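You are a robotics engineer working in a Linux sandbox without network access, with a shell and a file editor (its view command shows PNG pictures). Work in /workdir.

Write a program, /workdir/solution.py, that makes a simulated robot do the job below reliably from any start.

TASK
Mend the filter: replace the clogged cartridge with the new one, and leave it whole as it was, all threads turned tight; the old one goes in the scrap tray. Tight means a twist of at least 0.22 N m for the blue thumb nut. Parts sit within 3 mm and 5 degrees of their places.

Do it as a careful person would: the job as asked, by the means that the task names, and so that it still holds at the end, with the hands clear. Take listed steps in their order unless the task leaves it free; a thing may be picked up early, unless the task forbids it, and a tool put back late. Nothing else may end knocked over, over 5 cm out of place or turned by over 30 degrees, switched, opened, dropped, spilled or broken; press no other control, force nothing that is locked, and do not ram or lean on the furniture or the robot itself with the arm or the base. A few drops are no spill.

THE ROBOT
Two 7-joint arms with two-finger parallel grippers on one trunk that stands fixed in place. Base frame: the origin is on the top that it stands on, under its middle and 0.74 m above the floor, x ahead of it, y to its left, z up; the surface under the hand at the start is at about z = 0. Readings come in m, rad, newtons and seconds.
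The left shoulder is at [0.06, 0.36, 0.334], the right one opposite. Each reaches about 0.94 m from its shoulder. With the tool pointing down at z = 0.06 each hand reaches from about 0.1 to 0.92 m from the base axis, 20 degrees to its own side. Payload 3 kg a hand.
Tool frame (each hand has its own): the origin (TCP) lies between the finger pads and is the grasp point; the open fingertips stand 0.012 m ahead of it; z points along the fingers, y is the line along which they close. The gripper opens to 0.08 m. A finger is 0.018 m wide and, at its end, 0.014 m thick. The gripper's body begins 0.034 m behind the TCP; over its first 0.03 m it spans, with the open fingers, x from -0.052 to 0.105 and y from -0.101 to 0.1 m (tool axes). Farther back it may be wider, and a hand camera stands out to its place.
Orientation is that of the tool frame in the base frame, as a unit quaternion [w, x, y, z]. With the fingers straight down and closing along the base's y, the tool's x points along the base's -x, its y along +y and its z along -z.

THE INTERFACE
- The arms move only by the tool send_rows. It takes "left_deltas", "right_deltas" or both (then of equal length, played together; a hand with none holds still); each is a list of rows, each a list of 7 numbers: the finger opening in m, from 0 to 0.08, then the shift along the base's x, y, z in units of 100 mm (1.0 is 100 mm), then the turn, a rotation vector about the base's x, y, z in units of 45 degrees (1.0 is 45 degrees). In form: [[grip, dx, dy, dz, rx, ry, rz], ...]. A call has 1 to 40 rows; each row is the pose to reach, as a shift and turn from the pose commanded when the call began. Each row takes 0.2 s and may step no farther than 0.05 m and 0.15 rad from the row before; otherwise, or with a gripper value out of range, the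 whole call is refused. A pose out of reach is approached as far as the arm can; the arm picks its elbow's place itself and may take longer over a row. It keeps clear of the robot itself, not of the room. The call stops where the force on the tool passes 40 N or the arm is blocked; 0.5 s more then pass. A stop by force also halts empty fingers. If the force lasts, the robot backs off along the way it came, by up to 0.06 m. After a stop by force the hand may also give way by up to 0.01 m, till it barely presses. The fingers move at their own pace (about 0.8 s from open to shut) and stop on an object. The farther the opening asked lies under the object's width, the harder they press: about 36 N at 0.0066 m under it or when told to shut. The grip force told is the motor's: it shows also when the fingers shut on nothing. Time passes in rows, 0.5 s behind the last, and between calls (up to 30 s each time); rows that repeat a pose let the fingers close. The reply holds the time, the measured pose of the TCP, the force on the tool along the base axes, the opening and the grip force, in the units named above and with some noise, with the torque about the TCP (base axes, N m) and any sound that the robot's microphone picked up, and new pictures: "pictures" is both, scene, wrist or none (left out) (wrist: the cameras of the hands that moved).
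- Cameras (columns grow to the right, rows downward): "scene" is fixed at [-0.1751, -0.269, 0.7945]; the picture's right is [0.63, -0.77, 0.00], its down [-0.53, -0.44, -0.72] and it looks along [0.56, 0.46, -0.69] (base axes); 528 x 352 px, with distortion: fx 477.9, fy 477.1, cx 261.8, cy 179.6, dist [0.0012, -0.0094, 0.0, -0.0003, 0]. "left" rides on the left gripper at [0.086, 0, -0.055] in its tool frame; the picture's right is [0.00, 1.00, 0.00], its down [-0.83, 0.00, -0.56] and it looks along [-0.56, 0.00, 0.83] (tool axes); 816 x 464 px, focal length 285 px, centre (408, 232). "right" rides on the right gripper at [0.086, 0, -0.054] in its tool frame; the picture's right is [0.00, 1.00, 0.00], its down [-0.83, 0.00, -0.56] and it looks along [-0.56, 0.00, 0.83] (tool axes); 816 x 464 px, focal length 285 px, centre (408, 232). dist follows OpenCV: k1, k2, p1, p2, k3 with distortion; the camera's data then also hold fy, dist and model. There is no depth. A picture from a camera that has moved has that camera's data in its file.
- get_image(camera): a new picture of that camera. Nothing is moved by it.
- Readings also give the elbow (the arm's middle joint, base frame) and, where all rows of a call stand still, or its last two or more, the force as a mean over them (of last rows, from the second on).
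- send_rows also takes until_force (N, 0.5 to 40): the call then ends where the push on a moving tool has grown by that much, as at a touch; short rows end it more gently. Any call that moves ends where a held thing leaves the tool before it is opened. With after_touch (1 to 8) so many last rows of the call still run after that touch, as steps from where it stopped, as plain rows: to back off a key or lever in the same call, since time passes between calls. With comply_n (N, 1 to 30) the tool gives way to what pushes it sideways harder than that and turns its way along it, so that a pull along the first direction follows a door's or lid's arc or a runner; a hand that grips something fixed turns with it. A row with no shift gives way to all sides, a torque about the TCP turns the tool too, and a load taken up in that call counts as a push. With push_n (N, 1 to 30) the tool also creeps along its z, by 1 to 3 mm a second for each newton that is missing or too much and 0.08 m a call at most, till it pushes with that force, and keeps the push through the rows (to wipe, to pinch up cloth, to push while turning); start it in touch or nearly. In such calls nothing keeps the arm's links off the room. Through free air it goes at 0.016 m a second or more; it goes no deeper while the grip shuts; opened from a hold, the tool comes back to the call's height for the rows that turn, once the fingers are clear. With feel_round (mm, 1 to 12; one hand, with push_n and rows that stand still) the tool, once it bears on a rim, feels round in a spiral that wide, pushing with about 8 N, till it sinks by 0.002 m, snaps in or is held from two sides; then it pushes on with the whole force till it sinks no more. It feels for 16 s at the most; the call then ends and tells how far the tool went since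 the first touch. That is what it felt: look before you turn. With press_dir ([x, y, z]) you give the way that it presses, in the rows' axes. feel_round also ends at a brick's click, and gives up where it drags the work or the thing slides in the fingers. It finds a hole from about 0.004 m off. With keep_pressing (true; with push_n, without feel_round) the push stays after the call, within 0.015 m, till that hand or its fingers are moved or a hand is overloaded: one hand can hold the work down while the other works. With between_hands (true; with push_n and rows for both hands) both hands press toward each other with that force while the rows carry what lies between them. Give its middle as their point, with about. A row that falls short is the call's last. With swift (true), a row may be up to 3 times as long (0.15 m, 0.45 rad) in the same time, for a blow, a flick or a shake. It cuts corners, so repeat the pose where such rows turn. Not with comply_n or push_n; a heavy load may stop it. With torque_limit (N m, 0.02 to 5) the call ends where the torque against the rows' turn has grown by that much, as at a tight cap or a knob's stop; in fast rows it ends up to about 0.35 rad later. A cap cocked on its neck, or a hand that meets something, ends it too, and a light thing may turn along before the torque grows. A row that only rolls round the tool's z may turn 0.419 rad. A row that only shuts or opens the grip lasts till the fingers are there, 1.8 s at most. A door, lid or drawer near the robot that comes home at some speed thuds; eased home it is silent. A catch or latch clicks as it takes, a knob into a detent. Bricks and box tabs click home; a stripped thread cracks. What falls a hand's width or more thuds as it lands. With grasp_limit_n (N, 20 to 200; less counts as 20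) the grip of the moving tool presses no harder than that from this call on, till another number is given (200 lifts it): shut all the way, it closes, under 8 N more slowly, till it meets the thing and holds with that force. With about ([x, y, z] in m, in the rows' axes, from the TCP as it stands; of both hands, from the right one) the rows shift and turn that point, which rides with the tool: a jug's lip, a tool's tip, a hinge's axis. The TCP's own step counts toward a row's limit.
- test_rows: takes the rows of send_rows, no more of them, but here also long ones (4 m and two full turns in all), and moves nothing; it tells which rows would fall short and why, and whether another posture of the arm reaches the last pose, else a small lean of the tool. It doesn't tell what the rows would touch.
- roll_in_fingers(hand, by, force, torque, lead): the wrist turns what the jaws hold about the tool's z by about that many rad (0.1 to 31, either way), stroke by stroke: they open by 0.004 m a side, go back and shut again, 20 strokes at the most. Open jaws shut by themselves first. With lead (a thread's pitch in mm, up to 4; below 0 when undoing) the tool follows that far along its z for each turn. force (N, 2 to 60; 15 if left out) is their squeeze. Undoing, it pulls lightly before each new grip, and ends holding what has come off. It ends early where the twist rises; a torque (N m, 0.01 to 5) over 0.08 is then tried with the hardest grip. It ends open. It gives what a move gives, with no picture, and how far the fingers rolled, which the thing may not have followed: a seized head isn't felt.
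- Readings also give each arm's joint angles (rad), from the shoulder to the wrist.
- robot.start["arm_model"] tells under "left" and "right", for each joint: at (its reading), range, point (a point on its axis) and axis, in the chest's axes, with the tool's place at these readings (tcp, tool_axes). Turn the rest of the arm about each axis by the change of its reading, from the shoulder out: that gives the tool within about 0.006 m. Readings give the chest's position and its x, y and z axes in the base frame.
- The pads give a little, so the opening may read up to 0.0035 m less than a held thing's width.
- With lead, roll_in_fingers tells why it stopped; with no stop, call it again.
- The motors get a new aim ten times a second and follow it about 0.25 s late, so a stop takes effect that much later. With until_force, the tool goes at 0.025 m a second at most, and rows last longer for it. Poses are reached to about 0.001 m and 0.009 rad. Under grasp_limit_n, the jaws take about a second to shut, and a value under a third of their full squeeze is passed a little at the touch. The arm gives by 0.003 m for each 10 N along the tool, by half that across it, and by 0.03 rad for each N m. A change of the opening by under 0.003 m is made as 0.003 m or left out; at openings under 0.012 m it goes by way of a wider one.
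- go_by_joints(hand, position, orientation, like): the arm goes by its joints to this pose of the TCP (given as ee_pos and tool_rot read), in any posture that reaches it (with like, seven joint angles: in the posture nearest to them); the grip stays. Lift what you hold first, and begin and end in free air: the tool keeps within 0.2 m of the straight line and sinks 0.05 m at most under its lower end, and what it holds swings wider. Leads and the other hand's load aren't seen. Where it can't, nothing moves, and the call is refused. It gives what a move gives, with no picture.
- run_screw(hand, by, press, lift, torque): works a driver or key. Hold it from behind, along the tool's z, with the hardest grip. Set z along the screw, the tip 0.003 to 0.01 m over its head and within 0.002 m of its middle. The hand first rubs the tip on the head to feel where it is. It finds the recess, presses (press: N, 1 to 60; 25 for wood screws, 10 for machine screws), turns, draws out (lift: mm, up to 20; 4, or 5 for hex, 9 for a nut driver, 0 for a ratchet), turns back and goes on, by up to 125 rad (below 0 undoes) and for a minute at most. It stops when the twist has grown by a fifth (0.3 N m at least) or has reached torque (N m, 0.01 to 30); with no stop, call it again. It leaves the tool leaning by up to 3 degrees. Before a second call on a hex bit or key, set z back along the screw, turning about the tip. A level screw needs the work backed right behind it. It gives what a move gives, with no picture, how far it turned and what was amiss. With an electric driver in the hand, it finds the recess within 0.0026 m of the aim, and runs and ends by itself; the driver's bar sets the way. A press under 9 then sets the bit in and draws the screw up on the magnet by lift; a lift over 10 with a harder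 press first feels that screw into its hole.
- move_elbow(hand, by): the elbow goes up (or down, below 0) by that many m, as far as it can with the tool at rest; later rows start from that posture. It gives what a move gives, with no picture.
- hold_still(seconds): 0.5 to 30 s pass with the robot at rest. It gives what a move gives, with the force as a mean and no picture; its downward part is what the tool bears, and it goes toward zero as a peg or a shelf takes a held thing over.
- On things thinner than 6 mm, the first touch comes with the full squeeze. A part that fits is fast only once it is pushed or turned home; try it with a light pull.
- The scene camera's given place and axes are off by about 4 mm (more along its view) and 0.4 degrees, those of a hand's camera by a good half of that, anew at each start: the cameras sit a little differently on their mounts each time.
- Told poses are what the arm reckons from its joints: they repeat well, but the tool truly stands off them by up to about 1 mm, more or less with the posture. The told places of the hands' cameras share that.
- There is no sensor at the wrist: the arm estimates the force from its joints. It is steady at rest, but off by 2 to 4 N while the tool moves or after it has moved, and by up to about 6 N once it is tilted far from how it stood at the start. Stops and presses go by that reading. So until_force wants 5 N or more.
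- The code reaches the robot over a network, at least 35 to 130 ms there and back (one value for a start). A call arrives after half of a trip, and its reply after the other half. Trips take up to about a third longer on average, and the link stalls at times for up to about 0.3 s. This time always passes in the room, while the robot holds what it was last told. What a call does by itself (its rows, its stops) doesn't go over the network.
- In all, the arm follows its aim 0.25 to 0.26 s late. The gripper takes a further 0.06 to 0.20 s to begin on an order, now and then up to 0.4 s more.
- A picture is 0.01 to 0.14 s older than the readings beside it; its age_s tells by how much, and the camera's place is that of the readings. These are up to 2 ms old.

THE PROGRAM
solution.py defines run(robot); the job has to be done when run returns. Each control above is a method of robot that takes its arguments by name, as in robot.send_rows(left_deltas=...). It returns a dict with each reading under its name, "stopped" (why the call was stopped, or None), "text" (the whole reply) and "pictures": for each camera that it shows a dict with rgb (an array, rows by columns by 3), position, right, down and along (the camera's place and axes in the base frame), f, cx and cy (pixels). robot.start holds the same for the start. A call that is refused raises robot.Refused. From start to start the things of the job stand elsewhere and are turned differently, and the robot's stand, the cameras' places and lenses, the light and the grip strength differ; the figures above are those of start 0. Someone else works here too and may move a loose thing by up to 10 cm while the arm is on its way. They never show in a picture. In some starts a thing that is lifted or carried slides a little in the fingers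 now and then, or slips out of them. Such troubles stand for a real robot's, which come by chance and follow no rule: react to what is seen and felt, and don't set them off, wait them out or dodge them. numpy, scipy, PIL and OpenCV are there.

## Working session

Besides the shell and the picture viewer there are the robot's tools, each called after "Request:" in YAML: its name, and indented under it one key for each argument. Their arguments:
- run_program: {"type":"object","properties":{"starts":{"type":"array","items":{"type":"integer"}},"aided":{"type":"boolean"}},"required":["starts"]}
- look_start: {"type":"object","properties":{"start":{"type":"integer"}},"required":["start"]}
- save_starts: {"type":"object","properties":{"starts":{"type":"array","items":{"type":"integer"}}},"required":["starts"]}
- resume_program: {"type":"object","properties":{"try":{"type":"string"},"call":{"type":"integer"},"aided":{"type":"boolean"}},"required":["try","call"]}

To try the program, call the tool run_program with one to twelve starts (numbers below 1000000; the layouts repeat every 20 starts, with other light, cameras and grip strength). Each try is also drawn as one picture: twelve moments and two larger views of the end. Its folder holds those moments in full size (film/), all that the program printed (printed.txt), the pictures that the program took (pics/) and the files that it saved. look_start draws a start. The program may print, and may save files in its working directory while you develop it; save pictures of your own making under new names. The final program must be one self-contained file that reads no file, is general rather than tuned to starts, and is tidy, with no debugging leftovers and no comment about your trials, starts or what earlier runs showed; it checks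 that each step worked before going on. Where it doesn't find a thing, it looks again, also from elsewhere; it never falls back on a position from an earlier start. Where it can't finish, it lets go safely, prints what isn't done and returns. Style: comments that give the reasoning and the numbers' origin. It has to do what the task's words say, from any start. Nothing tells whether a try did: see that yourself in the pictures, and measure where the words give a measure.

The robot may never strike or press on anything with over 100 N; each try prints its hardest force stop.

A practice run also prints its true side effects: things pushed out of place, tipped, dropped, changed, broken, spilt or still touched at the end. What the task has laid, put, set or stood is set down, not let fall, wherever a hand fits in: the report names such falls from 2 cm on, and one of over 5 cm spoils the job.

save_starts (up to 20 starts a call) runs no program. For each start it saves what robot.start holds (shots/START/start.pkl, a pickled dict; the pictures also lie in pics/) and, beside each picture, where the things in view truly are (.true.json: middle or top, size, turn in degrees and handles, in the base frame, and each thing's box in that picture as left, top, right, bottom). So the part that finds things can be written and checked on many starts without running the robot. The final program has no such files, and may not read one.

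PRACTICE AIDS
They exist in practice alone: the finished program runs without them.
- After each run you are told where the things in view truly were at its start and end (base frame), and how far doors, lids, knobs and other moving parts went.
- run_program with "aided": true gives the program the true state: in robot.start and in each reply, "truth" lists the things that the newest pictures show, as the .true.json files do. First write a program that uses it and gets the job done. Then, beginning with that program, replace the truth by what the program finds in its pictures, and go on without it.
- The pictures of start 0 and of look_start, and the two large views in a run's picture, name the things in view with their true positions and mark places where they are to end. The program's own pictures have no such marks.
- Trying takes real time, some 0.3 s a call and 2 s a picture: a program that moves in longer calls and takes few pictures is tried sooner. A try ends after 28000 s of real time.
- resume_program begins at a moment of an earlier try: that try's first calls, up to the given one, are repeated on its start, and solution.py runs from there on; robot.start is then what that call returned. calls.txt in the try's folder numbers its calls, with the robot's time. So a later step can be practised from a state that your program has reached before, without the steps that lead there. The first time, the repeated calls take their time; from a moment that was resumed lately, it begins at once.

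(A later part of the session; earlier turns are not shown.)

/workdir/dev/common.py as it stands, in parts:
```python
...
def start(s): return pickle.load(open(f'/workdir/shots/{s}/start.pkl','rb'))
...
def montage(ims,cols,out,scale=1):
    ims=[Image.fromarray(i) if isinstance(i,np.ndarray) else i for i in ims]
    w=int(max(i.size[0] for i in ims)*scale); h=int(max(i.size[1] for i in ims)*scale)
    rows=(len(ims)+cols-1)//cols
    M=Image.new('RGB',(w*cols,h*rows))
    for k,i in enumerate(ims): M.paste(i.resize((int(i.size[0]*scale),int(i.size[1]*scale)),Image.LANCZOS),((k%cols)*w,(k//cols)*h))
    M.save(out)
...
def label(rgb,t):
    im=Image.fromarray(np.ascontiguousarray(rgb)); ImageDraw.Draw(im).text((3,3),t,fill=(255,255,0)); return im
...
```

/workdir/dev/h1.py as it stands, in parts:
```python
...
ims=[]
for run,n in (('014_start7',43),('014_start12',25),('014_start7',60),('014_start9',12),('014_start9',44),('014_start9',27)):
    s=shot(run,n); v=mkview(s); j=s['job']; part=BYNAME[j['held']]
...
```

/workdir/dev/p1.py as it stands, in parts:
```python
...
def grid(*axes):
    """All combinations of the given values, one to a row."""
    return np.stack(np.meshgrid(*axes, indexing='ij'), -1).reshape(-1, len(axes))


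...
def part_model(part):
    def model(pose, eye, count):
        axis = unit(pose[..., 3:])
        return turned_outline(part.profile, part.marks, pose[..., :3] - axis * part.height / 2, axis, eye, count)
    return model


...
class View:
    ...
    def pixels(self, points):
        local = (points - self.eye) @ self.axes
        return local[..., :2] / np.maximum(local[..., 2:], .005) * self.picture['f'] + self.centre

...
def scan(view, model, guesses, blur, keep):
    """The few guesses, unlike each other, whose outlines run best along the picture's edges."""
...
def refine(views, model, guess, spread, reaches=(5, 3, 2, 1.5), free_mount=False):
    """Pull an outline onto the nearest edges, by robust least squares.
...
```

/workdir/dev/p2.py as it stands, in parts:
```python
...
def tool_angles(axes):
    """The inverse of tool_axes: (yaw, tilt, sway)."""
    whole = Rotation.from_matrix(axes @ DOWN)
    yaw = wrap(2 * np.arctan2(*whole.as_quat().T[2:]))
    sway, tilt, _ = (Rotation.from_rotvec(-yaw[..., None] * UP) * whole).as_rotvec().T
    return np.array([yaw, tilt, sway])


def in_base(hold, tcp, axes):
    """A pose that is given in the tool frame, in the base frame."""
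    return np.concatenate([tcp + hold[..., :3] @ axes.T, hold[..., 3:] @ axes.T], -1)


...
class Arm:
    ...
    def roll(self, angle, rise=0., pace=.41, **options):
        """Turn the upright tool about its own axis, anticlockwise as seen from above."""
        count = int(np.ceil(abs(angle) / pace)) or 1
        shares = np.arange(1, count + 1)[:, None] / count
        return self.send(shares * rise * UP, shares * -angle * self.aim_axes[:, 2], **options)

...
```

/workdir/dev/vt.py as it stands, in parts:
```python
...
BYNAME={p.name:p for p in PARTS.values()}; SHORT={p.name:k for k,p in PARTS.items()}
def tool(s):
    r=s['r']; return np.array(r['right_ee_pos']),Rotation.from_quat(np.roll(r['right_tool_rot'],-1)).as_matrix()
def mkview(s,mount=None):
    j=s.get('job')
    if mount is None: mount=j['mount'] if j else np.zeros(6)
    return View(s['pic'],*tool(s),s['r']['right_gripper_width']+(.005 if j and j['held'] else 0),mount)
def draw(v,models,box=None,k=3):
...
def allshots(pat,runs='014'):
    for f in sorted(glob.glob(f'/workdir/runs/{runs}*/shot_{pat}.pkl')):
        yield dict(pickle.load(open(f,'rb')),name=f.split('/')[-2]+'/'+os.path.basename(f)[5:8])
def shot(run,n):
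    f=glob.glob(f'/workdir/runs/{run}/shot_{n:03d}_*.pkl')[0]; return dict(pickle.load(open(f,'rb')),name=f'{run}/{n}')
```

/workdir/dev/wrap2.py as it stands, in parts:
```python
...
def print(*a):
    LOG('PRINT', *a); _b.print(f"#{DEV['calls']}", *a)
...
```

View /workdir/dev/a.png

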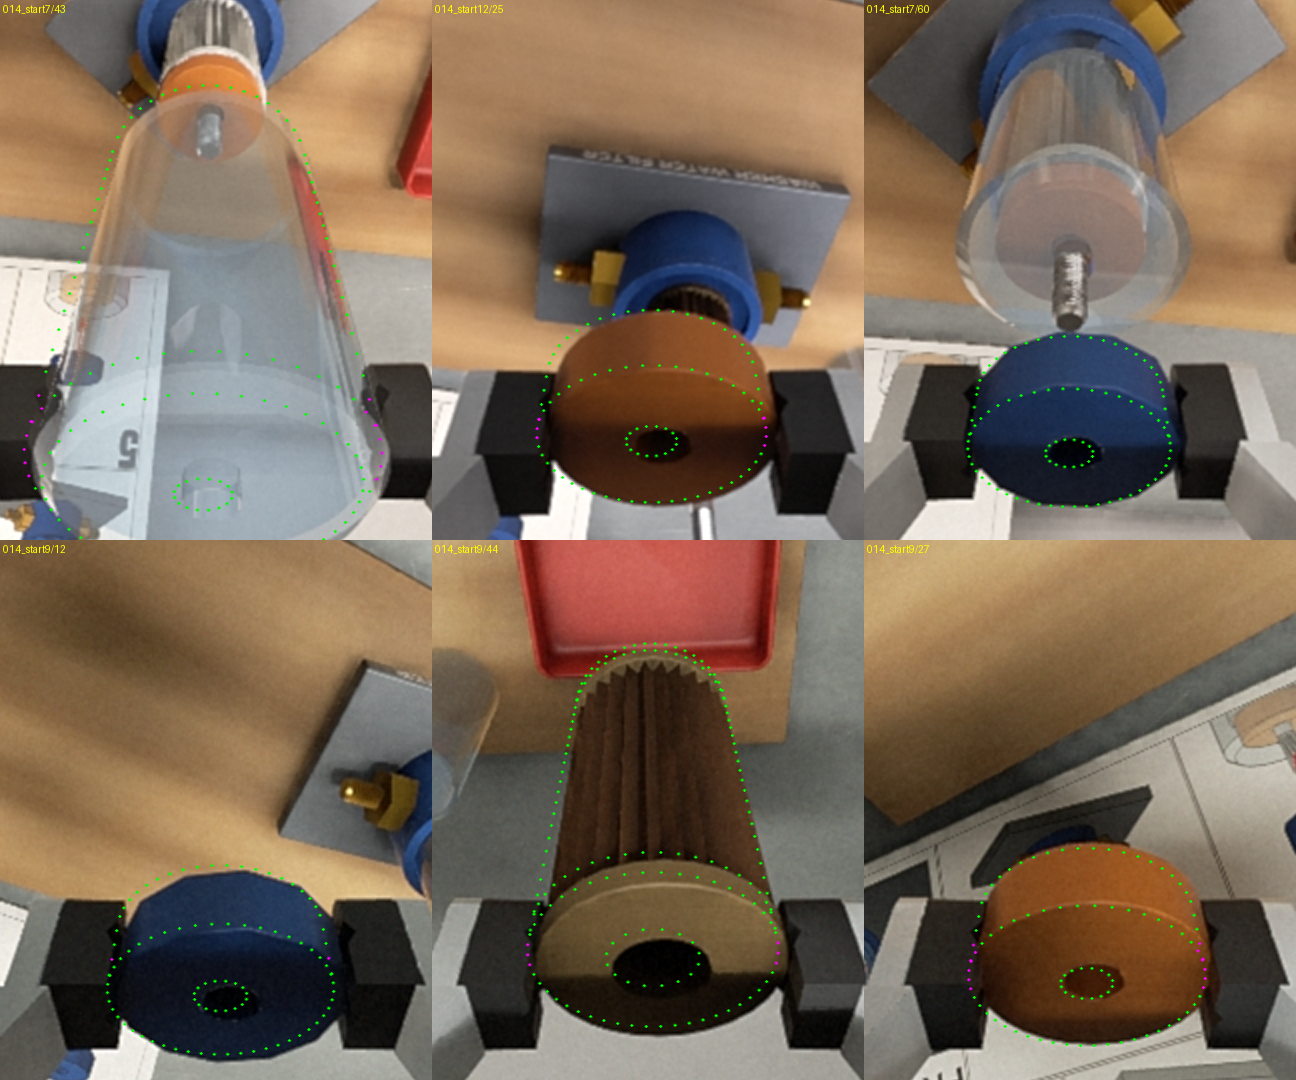

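```bash
cd /workdir; cat > dev/h2.py <<'EOF'
from vt import *
import collections
R=collections.defaultdict(list)
for s in allshots('*check_hold*'):
    j=s['job']; part=BYNAME[j['held']]; key=SHORT[part.name]; tcp,ax=tool(s)
    T=s['truth']
    if T['head']['centre'][2]>.094: continue
    true=(np.array(T[key]['centre'])-tcp)@ax
    v=mkview(s)
    def model(held,eye,count): return part_model(part)(in_base(held,tcp,ax),eye,count)
    hold=j['hold']
    if abs(hold[0])>.0015: continue
    guesses=hold+grid([0],[-.001,0,.001],np.arange(-.003,.018,.001),[0],[0],[0])
    g=scan(v,model,guesses,2,1)
    x,q=refine([v],model,g[0],(.0003,.001,.003,.005,.005,.005))
    x2,q2=refine([v],model,x,(.003,.001,.003,.05,.005,.05),(2,1.5,1.5))
    R[key].append(np.r_[(x-hold)[:3]*1000,q,(x2-hold)[:3]*1000,q2])
    print(s['name'],key,'prior',(hold[:3]*1000).round(1),'true',(true*1000).round(1),'d',((x-hold)[:3]*1000).round(1),round(q,2),'free',((x2-hold)[:3]*1000).round(1),x2[3].round(3),round(q2,2))
for k,r in R.items(): print(k,np.median(r,0).round(2),np.std(r,0).round(2))
EOF
python dev/h2.py | sed 's/014_start//; s/  */ /g'
```

```text
1/012 nut prior [-0. -0. 6.1] true [-0.8 0.1 5.7] d [-0. 1.2 -1.2] 0.5 free [-0.4 1.1 -0.9] 0.012 0.51
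1/017 dome prior [-0.4 0. 38.2] true [-0.2 -0.6 38.7] d [-0.2 0.4 -1.1] 0.5 free [-0.3 0.4 -1.1] 0.003 0.51
1/022 plate prior [-0.4 0. 7. ] true [-1.1 -0. 7.6] d [-0. 1.3 -0.6] 0.66 free [-1.3 1.1 0.3] 0.014 0.67
1/028 old prior [-1. 0. 43.6] true [-0.5 -0.3 43.6] d [-0.1 1.3 -0.8] 0.53 free [-0.3 1.3 -0.7] 0.003 0.53
1/033 new prior [-0.2 0. 43.6] true [-0.2 -0.3 43.5] d [-0. 0.8 -0.3] 0.63 free [-0. 0.7 -0.4] 0.007 0.63
1/038 plate prior [-0.2 -0. 7.5] true [-0.3 -0.1 7.7] d [-0.1 0.8 0.1] 0.69 free [-1.1 0.8 0.8] 0.019 0.74
1/043 dome prior [-0.6 0. 38.8] true [-0.5 -0.2 37.9] d [ 0.1 0.9 -1.5] 0.48 free [ 0.1 0.9 -1.5] 0.003 0.49
1/048 nut prior [ 0.5 -0. 5.8] true [1.6 0.2 5.9] d [-0.1 1.3 -1. ] 0.66 free [-0.1 1.4 -1. ] -0.01 0.66
10/012 nut prior [0. 0. 5.9] true [ 1.1 -0.1 6.4] d [ 0.1 -1. 0.3] 0.73 free [ 0.9 -1.1 -0.2] -0.01 0.77
10/017 dome prior [-0.1 -0. 38.8] true [ 0.1 0.2 39. ] d [-0.1 -1.2 -0.9] 0.48 free [-0.2 -1.2 -0.9] -0.002 0.49
10/022 plate prior [ 0.1 -0. 8. ] true [0.2 0.2 7.9] d [-0. 1.3 -0.8] 0.69 free [-0. 1.4 -0.8] -0.001 0.69
10/028 old prior [-0.5 -0. 43.3] true [-0.9 0.1 42.8] d [ 0. -1.3 -1.2] 0.54 free [-0.5 -1.1 -1. ] 0.011 0.56
10/033 new prior [-0.3 0. 43.4] true [ 0.3 -0.6 43.3] d [ 0.2 -1.5 -0.1] 0.65 free [ 0.6 -1.5 -0.4] 0.012 0.66
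10/038 plate prior [0.5 0. 8. ] true [-1. 0.1 8. ] d [-0.1 -1.5 -0.8] 0.64 free [-1.9 -1.5 0.3] 0.01 0.77
10/043 dome prior [-0.3 -0. 38.3] true [ 0.5 -0.1 37.7] d [ 0.2 -1.6 -0.9] 0.44 free [ 0.7 -1.6 -1.1] 0.005 0.48
12/012 nut prior [0. 0. 6.1] true [ 0.3 -0.8 5.6] d [ 0. 1.2 -0.2] 0.62 free [ 0.6 1.2 -0.6] -0.011 0.67
12/017 dome prior [ 0. 0. 38.4] true [ 1. -0.5 37.9] d [ 0.4 1.4 -0.8] 0.52 free [ 1. 1.5 -1. ] 0.002 0.58
12/025 plate prior [0.3 0. 7.3] true [-0.1 -0.2 6.7] d [-0. 1.8 -0.5] 0.58 free [-0.5 1.9 -0.1] 0.018 0.59
16/012 nut prior [-0. 0. 6.] true [0.7 0.2 6.4] d [-0. -0.1 -1.1] 0.63 free [-0. -0.1 -1.2] -0.002 0.64
16/017 dome prior [-0.3 -0. 38.5] true [ 1.2 0.2 48.3] d [0.2 0.1 9.3] 0.47 free [0.7 0.2 9.1] 0.006 0.48
16/018 dome prior [-0.5 -0. 49.4] true [ 2. 0.2 48.6] d [ 0.2 -0.5 -1.2] 0.42 free [ 1.2 -0.4 -1.7] -0.002 0.49
16/023 plate prior [-0.5 -0. 7.4] true [-0.7 0.6 7.3] d [ 0.1 -0.7 -0.7] 0.61 free [-0.1 -0.7 -0.5] 0.015 0.62
2/012 nut prior [-0. 0. 6.9] true [ 1. -0. 6.] d [-0. -1.4 -0.7] 0.59 free [ 0.3 -1.4 -0.9] -0.005 0.6
2/017 dome prior [-0.1 -0. 38.4] true [ 0.5 0.3 38.7] d [-0. -1.2 -0.8] 0.48 free [-0. -1.2 -0.8] -0.0 0.48
2/022 plate prior [ 0.3 -0. 7.7] true [0.5 0.2 7.4] d [ 0.2 1.2 -0.1] 0.59 free [ 1.4 1. -0.9] -0.007 0.69
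2/028 old prior [ 0.3 0. 43.7] true [ 1.4 0.3 43.3] d [-0.1 -1.3 -0.8] 0.56 free [-0.2 -1.3 -0.7] 0.004 0.58
2/038 plate prior [-0.1 -0. 7.5] true [-1.4 0.3 7.5] d [-0.1 -1. -0.8] 0.59 free [-2. -1.3 0.4] 0.012 0.7
2/043 dome prior [ 0. 0. 38.6] true [ 0.8 0.3 38.5] d [ 0.1 -1.3 -0.4] 0.42 free [ 0.4 -1.2 -0.5] 0.003 0.43
2/048 nut prior [ 0.6 -0. 5.6] true [-0.1 0.4 5.4] d [-0.1 -1. -1. ] 0.57 free [-1.2 -1.2 -0.4] -0.004 0.61
4/012 nut prior [0. 0. 6.] true [0.8 0.6 6.7] d [0.1 0.8 0.8] 0.51 free [0.8 0.9 0.3] 0.012 0.64
4/017 dome prior [ 0.4 -0. 38.4] true [ 0.3 -0.3 38.7] d [ 0.1 -0.9 -0.7] 0.56 free [ 0.1 -0.9 -0.7] -0.002 0.56
4/022 plate prior [-0. -0. 7.6] true [0.2 0.4 7. ] d [0.2 0.7 0.1] 0.75 free [ 0.7 0.6 -0.3] 0.0 0.78
4/028 old prior [-0. 0. 43.7] true [-0.9 0.6 43.5] d [-0. -1. -1.4] 0.54 free [-0.8 -0.8 -0.9] 0.009 0.58
4/033 new prior [-0.3 0. 43.5] true [ 0.1 0.1 42.8] d [ 0.2 -1. -0.4] 0.68 free [ 0.4 -1. -0.6] 0.007 0.68
4/038 plate prior [-0.4 0. 7.7] true [-1.9 -0.6 8.2] d [-0.1 -0.9 -1.1] 0.59 free [-2.2 -1. 0.3] 0.008 0.72
4/043 dome prior [-0.1 -0. 38.9] true [ 1.1 -0.6 39.1] d [ 0.3 -1. -0.8] 0.53 free [ 0.7 -1. -1. ] 0.005 0.56
4/048 nut prior [0.1 0. 5.5] true [-0.8 -0.5 5.8] d [-0.1 -0.6 -1. ] 0.59 free [-1. -0.6 -0.6] -0.013 0.67
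5/046 nut prior [ 0. -0. 6.2] true [ 0.9 -0.1 5.5] d [ 0.1 -1.2 -0.8] 0.59 free [ 0.8 -1.1 -1.3] -0.008 0.62
5/051 dome prior [-0.8 0. 38.8] true [-0.8 0. 38.9] d [-0.1 -0.9 -1.1] 0.51 free [-0.1 -0.9 -1. ] 0.003 0.52
5/056 plate prior [-0.5 -0. 7.7] true [-0.4 0.3 7.6] d [-0.1 -1. -1.1] 0.7 free [-0.9 -0.9 -0.6] 0.014 0.73
5/062 old prior [-0.7 -0. 43.5] true [-0.7 -0.1 43.1] d [ 0. -1.4 -1. ] 0.54 free [-0.2 -1.3 -1. ] 0.02 0.58
5/067 new prior [-0.5 0. 43. ] true [ 0. 0.9 43.4] d [ 0.2 -0.9 -0.2] 0.56 free [ 0.4 -0.8 -0.3] 0.009 0.57
5/083 plate prior [-0. 0. 7.1] true [0.4 0.4 7.1] d [-0.1 -1.2 -0.1] 0.67 free [ 0. -1.3 -0.3] -0.017 0.7
5/088 dome prior [ 0.2 0. 38.3] true [ 0.5 0.5 37.6] d [ 0.1 -1. -1. ] 0.46 free [ 0.3 -1. -1.1] -0.002 0.45
5/089 dome prior [ 0.3 -0.4 37.8] true [ 1.4 -0.2 37.8] d [ 0.1 -0.8 -0.3] 0.51 free [ 0.4 -0.8 -0.4] -0.006 0.52
7/012 nut prior [-0. -0. 5.9] true [-0.1 -0. 5.3] d [-0.1 0.9 -2. ] 0.6 free [-1.6 1. -1. ] 0.004 0.66
7/017 dome prior [-0. 0. 38.4] true [ 0.5 0.5 38.3] d [-0.1 -1.3 4.8] 0.35 free [-0.1 -1.3 4.9] 0.011 0.35
7/022 plate prior [0.6 0. 7.5] true [ 0.6 -0. 7.4] d [-0.2 0.3 -1.2] 0.72 free [-0.7 0.3 -0.8] -0.002 0.73
7/028 old prior [ 0.2 0. 43.4] true [ 0. -0.6 43. ] d [-0. 0.9 -0.5] 0.56 free [-0.5 0.8 -0.3] 0.01 0.57
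7/038 plate prior [-0. 0. 7.3] true [1.7 0.3 7.5] d [0.2 0.9 1.1] 0.6 free [0.6 1. 0.9] 0.014 0.72
7/043 dome prior [ 0.2 -0. 38.3] true [-1.3 -0.4 38.7] d [-0.2 1.6 -1.2] 0.33 free [-1. 1.4 -0.9] -0.002 0.4
7/055 dome prior [-0.1 -0. 37.9] true [ 0.8 0.1 37.6] d [ 0.1 1. -0.9] 0.39 free [ 0.9 1. -1.2] -0.001 0.4
7/060 nut prior [-0.8 -0. 5.8] true [1.2 0.2 5. ] d [0.1 1.1 0.2] 0.58 free [ 1. 1.1 -0.4] -0.002 0.62
7/071 nut prior [ 0.1 -0. 6. ] true [1.6 0.2 5.8] d [ 0. 1.2 -0. ] 0.67 free [ 0.3 1.2 -0.2] 0.002 0.68
8/012 nut prior [0. 0. 6.5] true [ 1.1 -0.7 7.1] d [-0.1 -0.6 -0. ] 0.57 free [ 0.2 -0.6 -0.2] -0.014 0.6
8/017 dome prior [ 0.7 -0. 38.7] true [ 1.7 0. 39.3] d [ 0. -0.5 -0.5] 0.46 free [ 0.1 -0.5 -0.5] -0.006 0.46
8/022 plate prior [ 0.1 -0. 7.5] true [1.2 0.5 8. ] d [ 0.3 -1.1 0.3] 0.69 free [ 0.9 -1.1 -0.1] -0.002 0.74
8/028 old prior [ 0.3 -0. 43.9] true [ 1.3 0.3 44.1] d [-0.1 -0.9 -0.2] 0.54 free [-0.4 -0.9 -0.1] 0.003 0.57
8/033 new prior [ 0.7 -0. 43.5] true [ 1.1 0.3 43.2] d [-0.2 -0.7 -0.4] 0.58 free [-0.6 -0.7 -0.2] 0.004 0.61
8/038 plate prior [-0.4 0. 7.7] true [0.5 0.5 8. ] d [-0. -0.6 -0.4] 0.7 free [-0.9 -0.6 0.2] 0.021 0.73
8/043 dome prior [-0.6 -0. 38.8] true [ 1.7 -0.1 38.4] d [ 0.3 -1. -0.9] 0.41 free [ 1.1 -1. -1.2] -0.003 0.48
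8/048 nut prior [-0.1 -0. 6.2] true [ 1.8 -0.1 6.4] d [ 0. -0.7 0.2] 0.6 free [ 0.3 -0.7 0.1] -0.004 0.61
9/012 nut prior [ 0. -0. 5.8] true [0.4 0. 5.3] d [-0.1 1.6 -1.1] 0.67 free [-1.1 1.6 -0.5] 0.003 0.69
9/022 dome prior [-0.6 0. 38.5] true [-0.2 -0.5 38.8] d [-0.2 1.7 -1.1] 0.55 free [-0.4 1.7 -1. ] -0.0 0.55
9/027 plate prior [0.1 0. 7. ] true [ 0.2 -0.5 6.8] d [-0. 1.1 0.3] 0.53 free [ 1.2 1.2 -0.5] -0.016 0.6
9/044 old prior [ 0.3 0. 43.2] true [-1.3 -1. 42.6] d [ 0. 1.6 -1.7] 0.5 free [ 0.5 1.6 -1.9] -0.007 0.51
9/049 new prior [-0.1 -0. 43.9] true [-0.5 -1.2 44.1] d [-0.3 1.7 -0.3] 0.57 free [-1.1 1.6 0.2] 0.001 0.64
9/065 plate prior [-0.4 0. 7.4] true [-1. -0.4 6.8] d [-0.1 1.7 -0.4] 0.76 free [-0.8 1.7 0.1] 0.012 0.78
9/070 dome prior [-0. 0. 38.2] true [ 0.3 -0.4 38.5] d [0.2 1.7 0. ] 0.52 free [ 0.5 1.7 -0.1] -0.002 0.53
9/075 old prior [ 0.2 -0. 43.2] true [-0.8 0.1 43.3] d [-0.2 -1.6 0.4] 0.51 free [-0.8 -1.4 0.8] 0.008 0.57
9/081 old prior [-0.2 -0. 43.5] true [-1.1 -0.2 42.3] d [-0.1 1.5 -1.1] 0.49 free [-0.5 1.4 -0.9] 0.009 0.53
9/086 old prior [ 0.2 -0. 43.1] true [-0.9 -0. 46.2] d [-0.2 -1.3 3.2] 0.54 free [-0.6 -1.1 3.5] 0.006 0.54
9/092 old prior [-0.5 -0. 43.5] true [-1.3 -1.1 42.1] d [-0.1 1.3 -0.4] 0.51 free [-1.2 1.3 0.1] 0.024 0.59
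9/097 old prior [ 0.6 -0. 43.4] true [ 0.3 0.2 42.9] d [-0.2 -1.4 0.1] 0.58 free [-0.5 -1.3 0.3] -0.004 0.58
9/103 old prior [-0.6 -0. 43.2] true [-1.8 -0.2 42.3] d [-0.1 1.5 -0.9] 0.47 free [-0.3 1.6 -0.8] 0.01 0.49
9/115 old prior [ 0.4 -0. 43.6] true [ 0.7 -0.8 42. ] d [-0.1 1.2 -0.4] 0.5 free [-1.1 1.4 0.2] 0.006 0.55
nut [-0.01 0.35 -0.76 0.59 0.23 0.39 -0.51 0.64] [0.09 1.04 0.71 0.06 0.8 1.06 0.44 0.05]
dome [ 0.09 -0.78 -0.86 0.48 0.29 -0.77 -0.96 0.49] [0.17 1.11 2.45 0.06 0.54 1.11 2.44 0.06]
plate [-0.03 0.47 -0.43 0.67 -0.62 0.47 -0.09 0.72] [0.14 1.11 0.58 0.06 1.07 1.12 0.54 0.06]
old [-0.07 -0.87 -0.78 0.54 -0.47 -0.84 -0.72 0.57] [0.08 1.3 1.12 0.03 0.4 1.27 1.19 0.03]
new [ 0.09 -0.78 -0.3 0.6 0.21 -0.75 -0.35 0.64] [0.19 1.12 0.12 0.04 0.61 1.08 0.26 0.03]
```

```bash
cd /workdir/dev; cat > h3.py <<'EOF'
from vt import *
ims=[]
for n in (44,75,81,86):
    s=shot('014_start9',n); tcp,ax=tool(s); p=s['pic']
    print(n,((p['position']-tcp)@ax*1000).round(2),(np.array(p['right'])@ax).round(4),(np.array(p['along'])@ax).round(4),s['r']['right_gripper_width'],s['r']['right_joint angles'][6],p.get('age_s'))
    v=mkview(s); j=s['job']; part=BYNAME[j['held']]
    m=part_model(part)(in_base(j['hold'],*tool(s)),v.eye,48)
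    ims.append(label(draw(v,[m],box=(230,270,600,464),k=2),s['name']))
montage(ims,2,'a.png')
EOF
python h3.py
```

```text
44 [ 85.79   1.38 -55.07] [-0.0014  1.     -0.0018] [-5.625e-01  7.000e-04  8.269e-01] 0.0394 1.4 0.05
75 [ 86.16  -1.38 -54.47] [ 8.e-04  1.e+00 -5.e-04] [-0.562   0.0009  0.8272] 0.039 -3.171 0.044
81 [ 86.01   1.44 -54.85] [ 1.3e-03  1.0e+00 -4.0e-04] [-0.5627  0.001   0.8267] 0.039 0.712 0.028
86 [ 86.21  -1.24 -54.54] [-8.e-04  1.e+00  7.e-04] [-0.5612 -0.001   0.8277] 0.039 -3.157 0.05
```

View /workdir/dev/a.png

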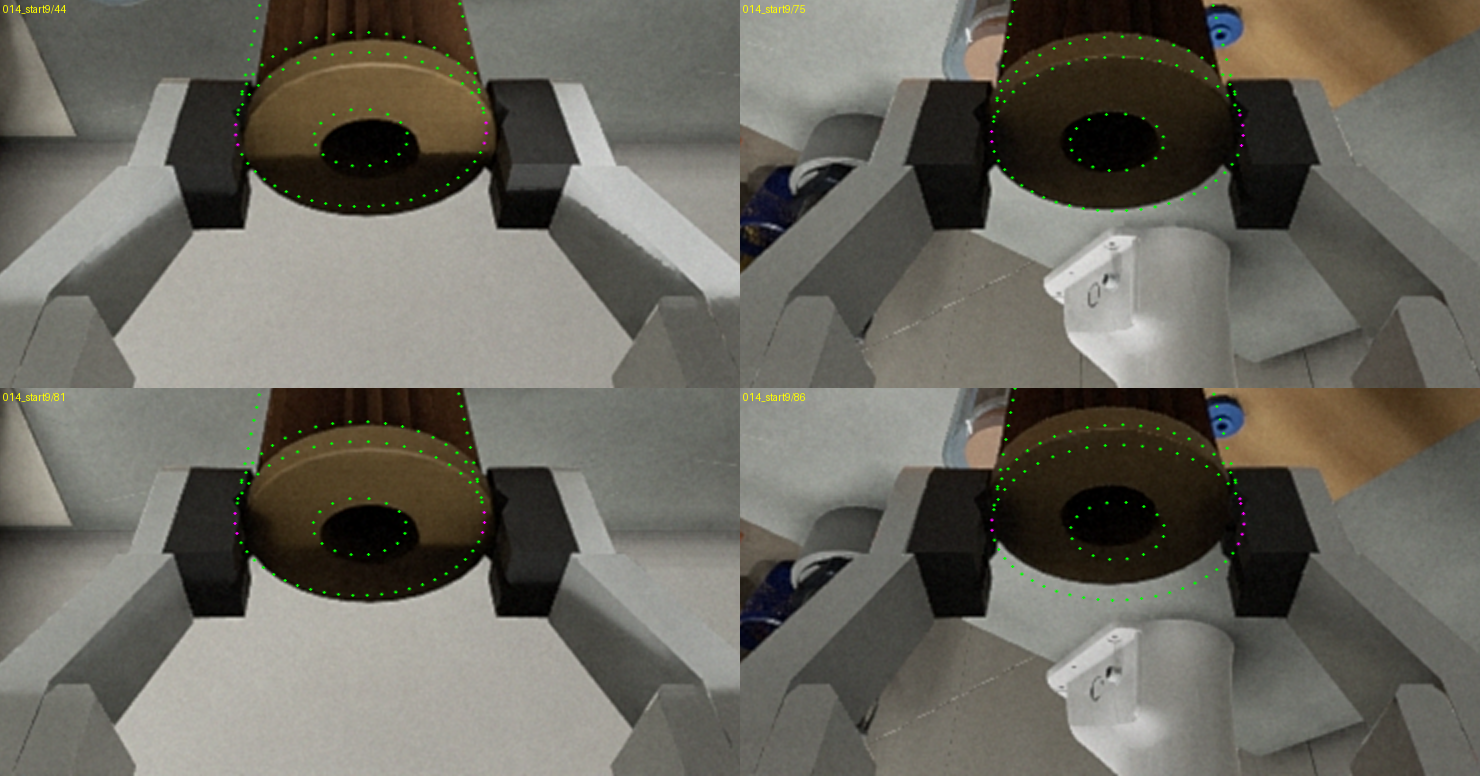

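```bash
cd /workdir/dev; cat > h4.py <<'EOF'
from vt import *
for run in ('014_start9','014_start4'):
  last=None
  for s in list(allshots('*',run))[:34]:
    tcp,ax=tool(s); p=s['pic']; q=np.array(s['r']['right_joint angles'])
    off=(p['position']-tcp)@ax*1000-[86,0,-54.8]
    print(s['name'][4:],off.round(1),'base',(ax@off).round(1),'right',(np.array(p['right'])@ax).round(3)[[0,2]],'yaw',np.degrees(tool_angles(ax)[0]).round(),'q7',q[6].round(2),'w',s['r']['right_gripper_width'])
EOF
python h4.py | sed 's/  */ /g'; python - <<'EOF'
import pickle,glob
d=pickle.load(open(sorted(glob.glob('/workdir/runs/014_start9/shot_044*'))[0],'rb'))
print({k:v for k,v in d['pic'].items() if k!='rgb'})
EOF
```

```text
start9/001 [0.2 1.3 0.3] base [-0.2 1.3 -0.3] right [-0. -0.002] yaw 0.0 q7 1.04 w 0.08
start9/002 [1.1 1. 0.2] base [-0.5 1.4 -0.2] right [-0. -0.001] yaw -26.0 q7 1.47 w 0.08
start9/003 [-1.6 -0.9 0.2] base [-1. 1.5 -0.2] right [-0.001 0.001] yaw 151.0 q7 -1.62 w 0.08
start9/004 [-1.6 -1. 0.3] base [-0.9 1.6 -0.3] right [0.001 0.002] yaw 151.0 q7 -1.57 w 0.08
start9/005 [-1.4 1.3 0.1] base [-0.5 1.9 -0.1] right [0.001 0.001] yaw 63.0 q7 -0.04 w 0.08
start9/006 [ 0.6 0.9 -0.1] base [-0.1 1.1 0.1] right [0.002 0. ] yaw -26.0 q7 1.51 w 0.08
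start9/007 [0.3 1.6 0.6] base [-0.3 1.6 -0.6] right [-0. -0.] yaw -0.0 q7 0.79 w 0.08
start9/008 [0.9 1.4 0.1] base [-0.2 1.6 -0.1] right [-0.002 0.001] yaw -24.0 q7 0.86 w 0.08
start9/009 [-1.3 0.8 0.5] base [-0.5 1.5 -0.5] right [-0. 0.] yaw 74.0 q7 -0.69 w 0.08
start9/010 [0.8 2. 0.1] base [ 0.3 2.2 -0.1] right [-0.001 -0.002] yaw -30.0 q7 1.55 w 0.08
start9/011 [ 0.8 0.6 -0. ] base [-0.2 1. 0. ] right [-0.001 -0.002] yaw -44.0 q7 1.81 w 0.0499
start9/012 [-0.6 1.5 0.1] base [-0.2 1.6 -0.1] right [-0.001 -0.002] yaw 30.0 q7 0.09 w 0.0349
start9/013 [-0. 1.2 0.1] base [ 0. 1.2 -0.1] right [ 0. -0.001] yaw 0.0 q7 0.99 w 0.08
start9/014 [0.2 1.2 0.1] base [-0.2 1.2 -0.1] right [-0.001 -0.001] yaw 0.0 q7 1.39 w 0.08
start9/015 [0.2 1.3 0.2] base [-0.2 1.3 -0.2] right [-0.001 -0.001] yaw 0.0 q7 0.15 w 0.08
start9/016 [0.1 1.5 0.2] base [-0.1 1.5 -0.2] right [-0.001 -0. ] yaw 0.0 q7 0.5 w 0.08
start9/017 [0.4 1.5 0.1] base [-0.3 1.5 -0.1] right [-0. 0.] yaw -2.0 q7 0.49 w 0.08
start9/018 [-1.8 0.4 0.3] base [-0.6 1.7 -0.3] right [-0.001 0.001] yaw 96.0 q7 -1.06 w 0.08
start9/019 [0.2 1.4 0.4] base [-0.2 1.4 -0.4] right [-0. 0.] yaw 0.0 q7 1.09 w 0.08
start9/020 [0.4 1.5 0.1] base [-0.4 1.5 -0.1] right [ 0. -0.] yaw 0.0 q7 1.16 w 0.08
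start9/021 [0.1 1.5 0.3] base [-0.1 1.5 -0.3] right [-0. -0.] yaw 0.0 q7 1.26 w 0.08
start9/022 [-0.2 1.5 -0. ] base [-0.2 1.5 0. ] right [-0. -0.] yaw 15.0 q7 0.89 w 0.057
start9/023 [0.1 1.7 0.1] base [-0.1 1.7 -0.1] right [-0.001 -0. ] yaw 0.0 q7 1.17 w 0.08
start9/024 [ 0.1 1.7 -0.1] base [-0.1 1.7 0.1] right [-0.001 -0. ] yaw 0.0 q7 1.09 w 0.08
start9/025 [-0. 1.4 0.4] base [ 0. 1.4 -0.4] right [-0.001 0. ] yaw 0.0 q7 1.14 w 0.0598
start9/026 [0.2 1.7 0.1] base [-0.2 1.7 -0.1] right [-0.001 0. ] yaw 0.0 q7 1.24 w 0.0598
start9/027 [1.1 1.3 0.1] base [-0.3 1.6 -0.1] right [-0.002 0.001] yaw -30.0 q7 1.15 w 0.0349
start9/028 [ 0.1 1.3 -0.4] base [-0.1 1.3 0.4] right [-0.002 -0. ] yaw 0.0 q7 0.62 w 0.0797
start9/029 [0. 1.5 0.3] base [-0. 1.5 -0.3] right [-0.001 -0. ] yaw 0.0 q7 1.36 w 0.0797
start9/030 [0.2 1.4 0.3] base [-0.2 1.4 -0.3] right [-0. -0.001] yaw 0.0 q7 1.09 w 0.0797
start9/031 [0.3 1.6 0. ] base [-0.3 1.6 0. ] right [-0. -0.] yaw 0.0 q7 1.16 w 0.0627
start9/032 [0.1 1.6 0. ] base [-0.1 1.6 0. ] right [-0. -0.] yaw 0.0 q7 1.25 w 0.0627
start9/033 [0.6 1.5 0.4] base [-0.6 1.5 -0.4] right [-0. -0.001] yaw 0.0 q7 1.0 w 0.0797
start9/034 [ 0.2 1.7 -0.1] base [-0.2 1.7 0.1] right [-0.001 -0.001] yaw 0.0 q7 1.36 w 0.0797
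start4/001 [-0.8 -0.9 0.3] base [ 0.8 -0.9 -0.3] right [ 0.001 -0.001] yaw 0.0 q7 1.04 w 0.08
start4/002 [-1.3 -0.3 -0.1] base [ 1. -0.8 0.1] right [ 0.002 -0.001] yaw -26.0 q7 1.44 w 0.08
start4/003 [0.4 0.6 0.4] base [ 0. -0.7 -0.4] right [0. 0.] yaw 152.0 q7 -1.63 w 0.08
start4/004 [0.4 0.5 0.2] base [ 0.1 -0.7 -0.2] right [0.002 0.001] yaw 151.0 q7 -1.59 w 0.08
start4/005 [ 0.2 -1. 0.1] base [ 0.8 -0.7 -0.1] right [0.003 0. ] yaw 63.0 q7 -0.04 w 0.08
start4/006 [-1.4 -0.7 0.3] base [ 0.9 -1.2 -0.3] right [ 0.001 -0. ] yaw -26.0 q7 1.51 w 0.08
start4/007 [-0.8 -0.7 0.1] base [ 0.8 -0.7 -0.1] right [0. 0.001] yaw -0.0 q7 0.8 w 0.08
start4/008 [-1.1 -0.6 -0. ] base [ 0.9 -0.8 0. ] right [ 0.001 -0.001] yaw -14.0 q7 0.83 w 0.08
start4/009 [ 0.5 -0.4 0.1] base [ 0.4 -0.5 -0.1] right [-0. 0.003] yaw 84.0 q7 -0.72 w 0.08
start4/010 [-1.3 -0.2 0.2] base [ 1. -0.8 -0.2] right [0.001 0. ] yaw -29.0 q7 1.55 w 0.08
start4/011 [-1.5 -0.4 0.2] base [ 0.8 -1.3 -0.2] right [0.001 0. ] yaw -43.0 q7 1.81 w 0.0499
start4/012 [0.2 0.8 0.2] base [ 0.2 -0.8 -0.2] right [ 0.001 -0. ] yaw -180.0 q7 -2.25 w 0.0349
start4/013 [-1.1 -0.9 0.1] base [ 1.1 -0.9 -0.1] right [ 0.001 -0.001] yaw 0.0 q7 0.84 w 0.08
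start4/014 [-0.7 -0.9 0.5] base [ 0.7 -0.9 -0.5] right [ 0.001 -0.001] yaw 0.0 q7 1.05 w 0.08
start4/015 [-0.8 -1. 0.2] base [ 0.8 -1. -0.2] right [ 0.001 -0. ] yaw 0.0 q7 1.05 w 0.08
start4/016 [-0.9 -0.7 0.2] base [ 0.9 -0.7 -0.2] right [ 0.001 -0.001] yaw 0.0 q7 1.06 w 0.08
start4/017 [-0.8 -1. 0.2] base [ 1. -0.7 -0.2] right [ 0. -0.001] yaw 15.0 q7 0.66 w 0.0569
start4/018 [-0.8 -0.7 0.1] base [ 0.8 -0.7 -0.1] right [ 0.002 -0. ] yaw 0.0 q7 0.92 w 0.0798
start4/019 [-1.2 -0.9 0.2] base [ 1.2 -0.9 -0.2] right [ 0. -0.001] yaw 0.0 q7 1.04 w 0.0798
start4/020 [-0.9 -0.9 0.2] base [ 0.9 -0.9 -0.2] right [0.001 0. ] yaw 0.0 q7 1.05 w 0.0598
start4/021 [-0.8 -0.9 0.5] base [ 0.8 -0.9 -0.5] right [0. 0.] yaw 0.0 q7 1.05 w 0.0598
start4/022 [0.3 0.7 0.2] base [ 0.1 -0.7 -0.2] right [-0. 0.001] yaw 165.0 q7 -2.12 w 0.0358
start4/023 [-1.1 -1. 0.4] base [ 1.1 -1. -0.4] right [0.002 0.001] yaw 0.0 q7 0.74 w 0.0796
start4/024 [-1.1 -1.1 0.2] base [ 1.1 -1.1 -0.2] right [ 0.001 -0.001] yaw 0.0 q7 1.17 w 0.0796
start4/025 [-0.7 -0.5 0.3] base [ 0.7 -0.5 -0.3] right [0. 0.] yaw 0.0 q7 1.04 w 0.0796
start4/026 [-0.4 -0.8 0.3] base [ 0.4 -0.8 -0.3] right [0.001 0.001] yaw 0.0 q7 1.05 w 0.0627
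start4/027 [-0.8 -0.8 0.1] base [ 0.8 -0.8 -0.1] right [ 0. -0.001] yaw 0.0 q7 1.07 w 0.0627
start4/028 [-1.1 -0.8 -0.1] base [ 1.1 -0.8 0.1] right [ 0.001 -0. ] yaw 0.0 q7 1.16 w 0.0391
start4/029 [-0.9 -0.8 0.2] base [ 0.9 -0.8 -0.2] right [0.001 0.001] yaw 0.0 q7 1.17 w 0.08
start4/030 [-0.7 -0.6 0.2] base [ 0.7 -0.6 -0.2] right [0. 0.001] yaw 0.0 q7 0.62 w 0.08
start4/031 [-0.9 -0.8 -0. ] base [ 0.9 -0.8 0. ] right [ 0. -0.001] yaw 0.0 q7 0.6 w 0.063
start4/032 [-0.8 -0.7 0.4] base [ 0.8 -0.7 -0.4] right [ 0.001 -0. ] yaw 0.0 q7 0.56 w 0.063
start4/033 [-0.7 -1. 0.2] base [ 1. -0.8 -0.2] right [0. 0.001] yaw 15.0 q7 0.77 w 0.0398
start4/034 [-0.8 -1. 0.1] base [ 0.8 -1. -0.1] right [ 0.002 -0. ] yaw -0.0 q7 1.04 w 0.0798
{'position': array([0.2747, 0.289 , 0.3255]), 'right': array([-6.0e-04,  1.0e+00,  3.8e-03]), 'down': array([ 0.8258, -0.0017,  0.5641]), 'along': array([ 0.5641,  0.0035, -0.8258]), 'f': 284.9, 'cx': 408.0, 'cy': 232.0, 'age_s': 0.05}
```

```bash
cd /workdir/dev; cat > h5.py <<'EOF'
from vt import *
for n in (0,1,2,3,4,5,7,8,9,10,12,16):
    A=[];b=[];C=[]
    for s in allshots('*',f'014_start{n}/'):
        tcp,ax=tool(s); p=s['pic']; A.append(np.hstack([np.eye(3)[:2,:2],ax[:2,:2]])); d=p['position']-tcp
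        b.append((d-ax@[.0856,0,-.0546])); C.append(ax.T@np.column_stack([p[k] for k in ('right','down','along')]))
    b=np.array(b); x=np.linalg.lstsq(np.vstack(A),b[:,:2].ravel(),rcond=None)[0]
    res=b[:,:2].ravel()-np.vstack(A)@x
    st=start(n); ax=Rotation.from_quat(np.roll(st['right_tool_rot'],-1)).as_matrix(); al=Rotation.from_quat(np.roll(st['left_tool_rot'],-1)).as_matrix()
    print(n,'base',(x[:2]*1000).round(2),'tool',(x[2:]*1000).round(2),'z',(b[:,2].mean()*1000).round(2),'res',(res.std()*1000).round(2),'start',((st['pictures']['right']['position']-st['right_ee_pos']-ax@[.0856,0,-.0546])*1000).round(2),'left',((st['pictures']['left']['position']-st['left_ee_pos']-al@[.0856,0,-.0546])*1000).round(2))
print(np.mean(C,0).round(4))
m=start(0)['arm_model']
for side in ('left','right'): print(side,[ (j['range']) for j in (m[side]['joints'] if 'joints' in m[side] else m[side])])
EOF
python h5.py; cd ..; grep -h "best on_rod<finish" runs/014*/log.txt | awk '{print $3, $6}' | tr -d ']' | sort -k2 -n | tr '\n' ';'; for s in 1 2 4 8 10; do echo; echo == $s;  grep "sink<peck" runs/014_start$s/log.txt | sed 's/.*p=\[//; s/\] F=/ /; s/Tz.*//; s/, /,/g' | tr '\n' ';' ; done
```

```text
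q=0.79 98.3;q=0.78 98.7;q=0.75 98.9;q=0.76 99.1;q=0.78 99.2;q=0.76 99.3;q=0.78 99.4;q=0.74 99.5;q=0.51 107.8;q=0.51 107.8;q=0.54 107.8;q=0.48 108.0;q=0.50 108.0;q=0.54 108.2;q=0.50 108.6;q=0.65 142.8;q=0.66 142.8;q=0.63 143.0;q=0.65 143.1;q=0.65 143.2;q=0.65 143.3;q=0.66 143.6;q=0.62 144.2;q=0.73 163.7;q=0.69 163.9;q=0.75 163.9;q=0.73 164.1;q=0.77 164.2;
== 1
400.1,77.8,142.1 [0.9,-0.7,0.3] ;399.7,77.2,145.7 [1.3,-1.2,-0.1] ;
== 2
335.0,-76.9,141.6 [-0.3,0.1,2.0] ;335.0,-77.1,146.4 [1.2,0.2,0.0] ;
== 4
307.2,65.8,141.5 [1.3,0.1,1.6] ;307.8,66.7,152.2 [1.1,0.7,3.4] ;308.0,66.5,152.3 [2.1,0.3,3.6] ;307.8,66.8,152.4 [2.1,0.2,3.8] ;307.8,66.7,149.0 [2.3,-0.5,3.4] ;307.6,67.2,149.1 [2.3,-0.8,2.5] ;306.8,67.4,146.6 [1.7,-0.3,2.6] ;
== 8
377.1,21.4,141.7 [-0.1,-1.1,1.0] ;377.0,21.8,146.0 [0.1,-1.1,0.7] ;
== 10
325.7,49.5,141.5 [-1.1,0.2,3.1] ;327.2,49.0,151.5 [-0.5,-1.2,3.0] ;327.3,49.4,151.6 [-0.9,-1.1,1.6] ;327.3,49.3,151.5 [-0.4,0.2,1.4] ;327.2,49.2,148.3 [-0.6,0.2,1.2] ;327.0,50.1,148.4 [-2.0,1.6,-0.5] ;326.6,50.2,145.6 [-2.1,-0.1,1.9] ;Traceback (most recent call last):
  File "/workdir/dev/h5.py", line 7, in <module>
    b=np.array(b); x=np.linalg.lstsq(np.vstack(A),b[:,:2].ravel(),rcond=None)[0]
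                                     ~~~~~~~~~^^^
    return _nx.concatenate(arrs, 0, dtype=dtype, casting=casting)
           ~~~~~~~~~~~~~~~^^^^^^^^^^^^^^^^^^^^^^^^^^^^^^^^^^^^^^^
ValueError: need at least one array to concatenate
```

```bash
cd /workdir/dev; sed -i "s#runs/{runs}\*/shot_#runs/{runs}{\"\" if \"start\" in runs else \"*\"}/shot_#" vt.py; grep -n "def allshots" -A2 vt.py; sed -i "s#f'014_start{n}/'#f'014_start{n}'#" h5.py; python h5.py
```

```text
24:def allshots(pat,runs='014'):
25-    for f in sorted(glob.glob(f'/workdir/runs/{runs}{"" if "start" in runs else "*"}/shot_{pat}.pkl')):
26-        yield dict(pickle.load(open(f,'rb')),name=f.split('/')[-2]+'/'+os.path.basename(f)[5:8])
0 base [-0.44  0.89] tool [0.04 0.04] z -0.02 res 0.16 start [-0.3  0.8 -0. ] left [-0.39  0.17  0.07]
1 base [0.67 1.03] tool [ 0.03 -0.06] z -0.02 res 0.17 start [0.69 1.1  0.13] left [0.31 0.3  0.07]
2 base [ 0.73 -1.29] tool [-0.   -0.03] z 0.02 res 0.16 start [ 0.8 -1.2  0.2] left [ 0.1 -0.5  0. ]
3 base [-1.17  0.54] tool [-0.02  0.08] z 0.04 res 0.18 start [-1.3  0.8 -0.1] left [-0.7  0.  -0.1]
4 base [ 0.48 -0.9 ] tool [-0.    0.03] z 0.01 res 0.15 start [ 0.51 -0.89  0.37] left [ 0.2  0.  -0.3]
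5 base [ 0.48 -0.96] tool [ 0.05 -0.07] z -0.01 res 0.17 start [ 0.4 -1.3 -0.1] left [ 0.21 -0.37  0.37]
7 base [0.11 1.05] tool [0.01 0.01] z 0.01 res 0.17 start [ 0.1  1.1 -0.3] left [-0.2  0.2 -0.1]
8 base [ 1.01 -0.81] tool [0.04 0.  ] z 0.01 res 0.18 start [ 1.11 -0.9  -0.03] left [ 0.19  0.17 -0.07]
9 base [-0.56  1.45] tool [0.03 0.02] z 0.02 res 0.18 start [-0.39  1.5  -0.23] left [-0.31  0.23 -0.17]
10 base [ 0.47 -1.52] tool [0.06 0.03] z 0.0 res 0.2 start [ 0.7  -1.63  0.1 ] left [-0.   -0.13 -0.1 ]
12 base [-0.4   1.55] tool [-0.02 -0.03] z -0.04 res 0.17 start [-0.   1.4  0.2] left [-0.4   0.47  0.1 ]
16 base [1.3 0.2] tool [0.04 0.09] z 0.03 res 0.17 start [ 1.4  0.3 -0.4] left [ 0.2  0.2 -0.1]
[[-4.000e-04 -8.274e-01 -5.617e-01]
 [ 1.000e+00  1.200e-03 -2.400e-03]
 [ 2.700e-03 -5.617e-01  8.274e-01]]Traceback (most recent call last):
  File "/workdir/dev/h5.py", line 13, in <module>
    for side in ('left','right'): print(side,[ (j['range']) for j in (m[side]['joints'] if 'joints' in m[side] else m[side])])
                                                ~^^^^^^^^^
TypeError: string indices must be integers, not 'str'
```

```bash
cd /workdir/dev; cat > h6.py <<'EOF'
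from vt import *
m=start(0)['arm_model']
for side in ('left','right'): print(side,{k:(v if k in('range','at') else '...') for k,v in m[side].items()})
ims=[]
for run,n in (('014_start9',17),('014_start9',18),('014_start10',52),('014_start10',53)):
    s=shot(run,n); v=mkview(s); t=s['truth']['nut']; c=v.pixels(np.array(t['centre'])).astype(int)
    ims.append(label(cv2.resize(v.picture['rgb'][c[1]-35:c[1]+35,c[0]-35:c[0]+35],None,fx=5,fy=5,interpolation=cv2.INTER_CUBIC),s['name']+f" {np.linalg.norm(v.eye-t['centre']):.3f}"))
montage(ims,4,'a.png')
EOF
python h6.py
```

```text
left {'at': [0.12531, -1.14686, -0.32428, 2.86793, -0.2988, 1.40551, 0.03944], 'range': [[-2.86234, 2.86234], [-1.72788, 1.72788], [-2.86234, 2.86234], [0.10472, 3.03687], [-2.86234, 2.86234], [-0.57596, 3.12414], [-3.64774, 2.07694]], 'point': '...', 'axis': '...', 'slides': '...', 'tcp': '...', 'tool_axes': '...'}
right {'at': [0.71332, -0.31835, 0.19059, 2.18323, 0.06178, 1.27217, 0.87633], 'range': [[-2.86234, 2.86234], [-1.72788, 1.72788], [-2.86234, 2.86234], [0.10472, 3.03687], [-2.86234, 2.86234], [-0.57596, 3.12414], [-3.64774, 2.07694]], 'point': '...', 'axis': '...', 'slides': '...', 'tcp': '...', 'tool_axes': '...'}
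```

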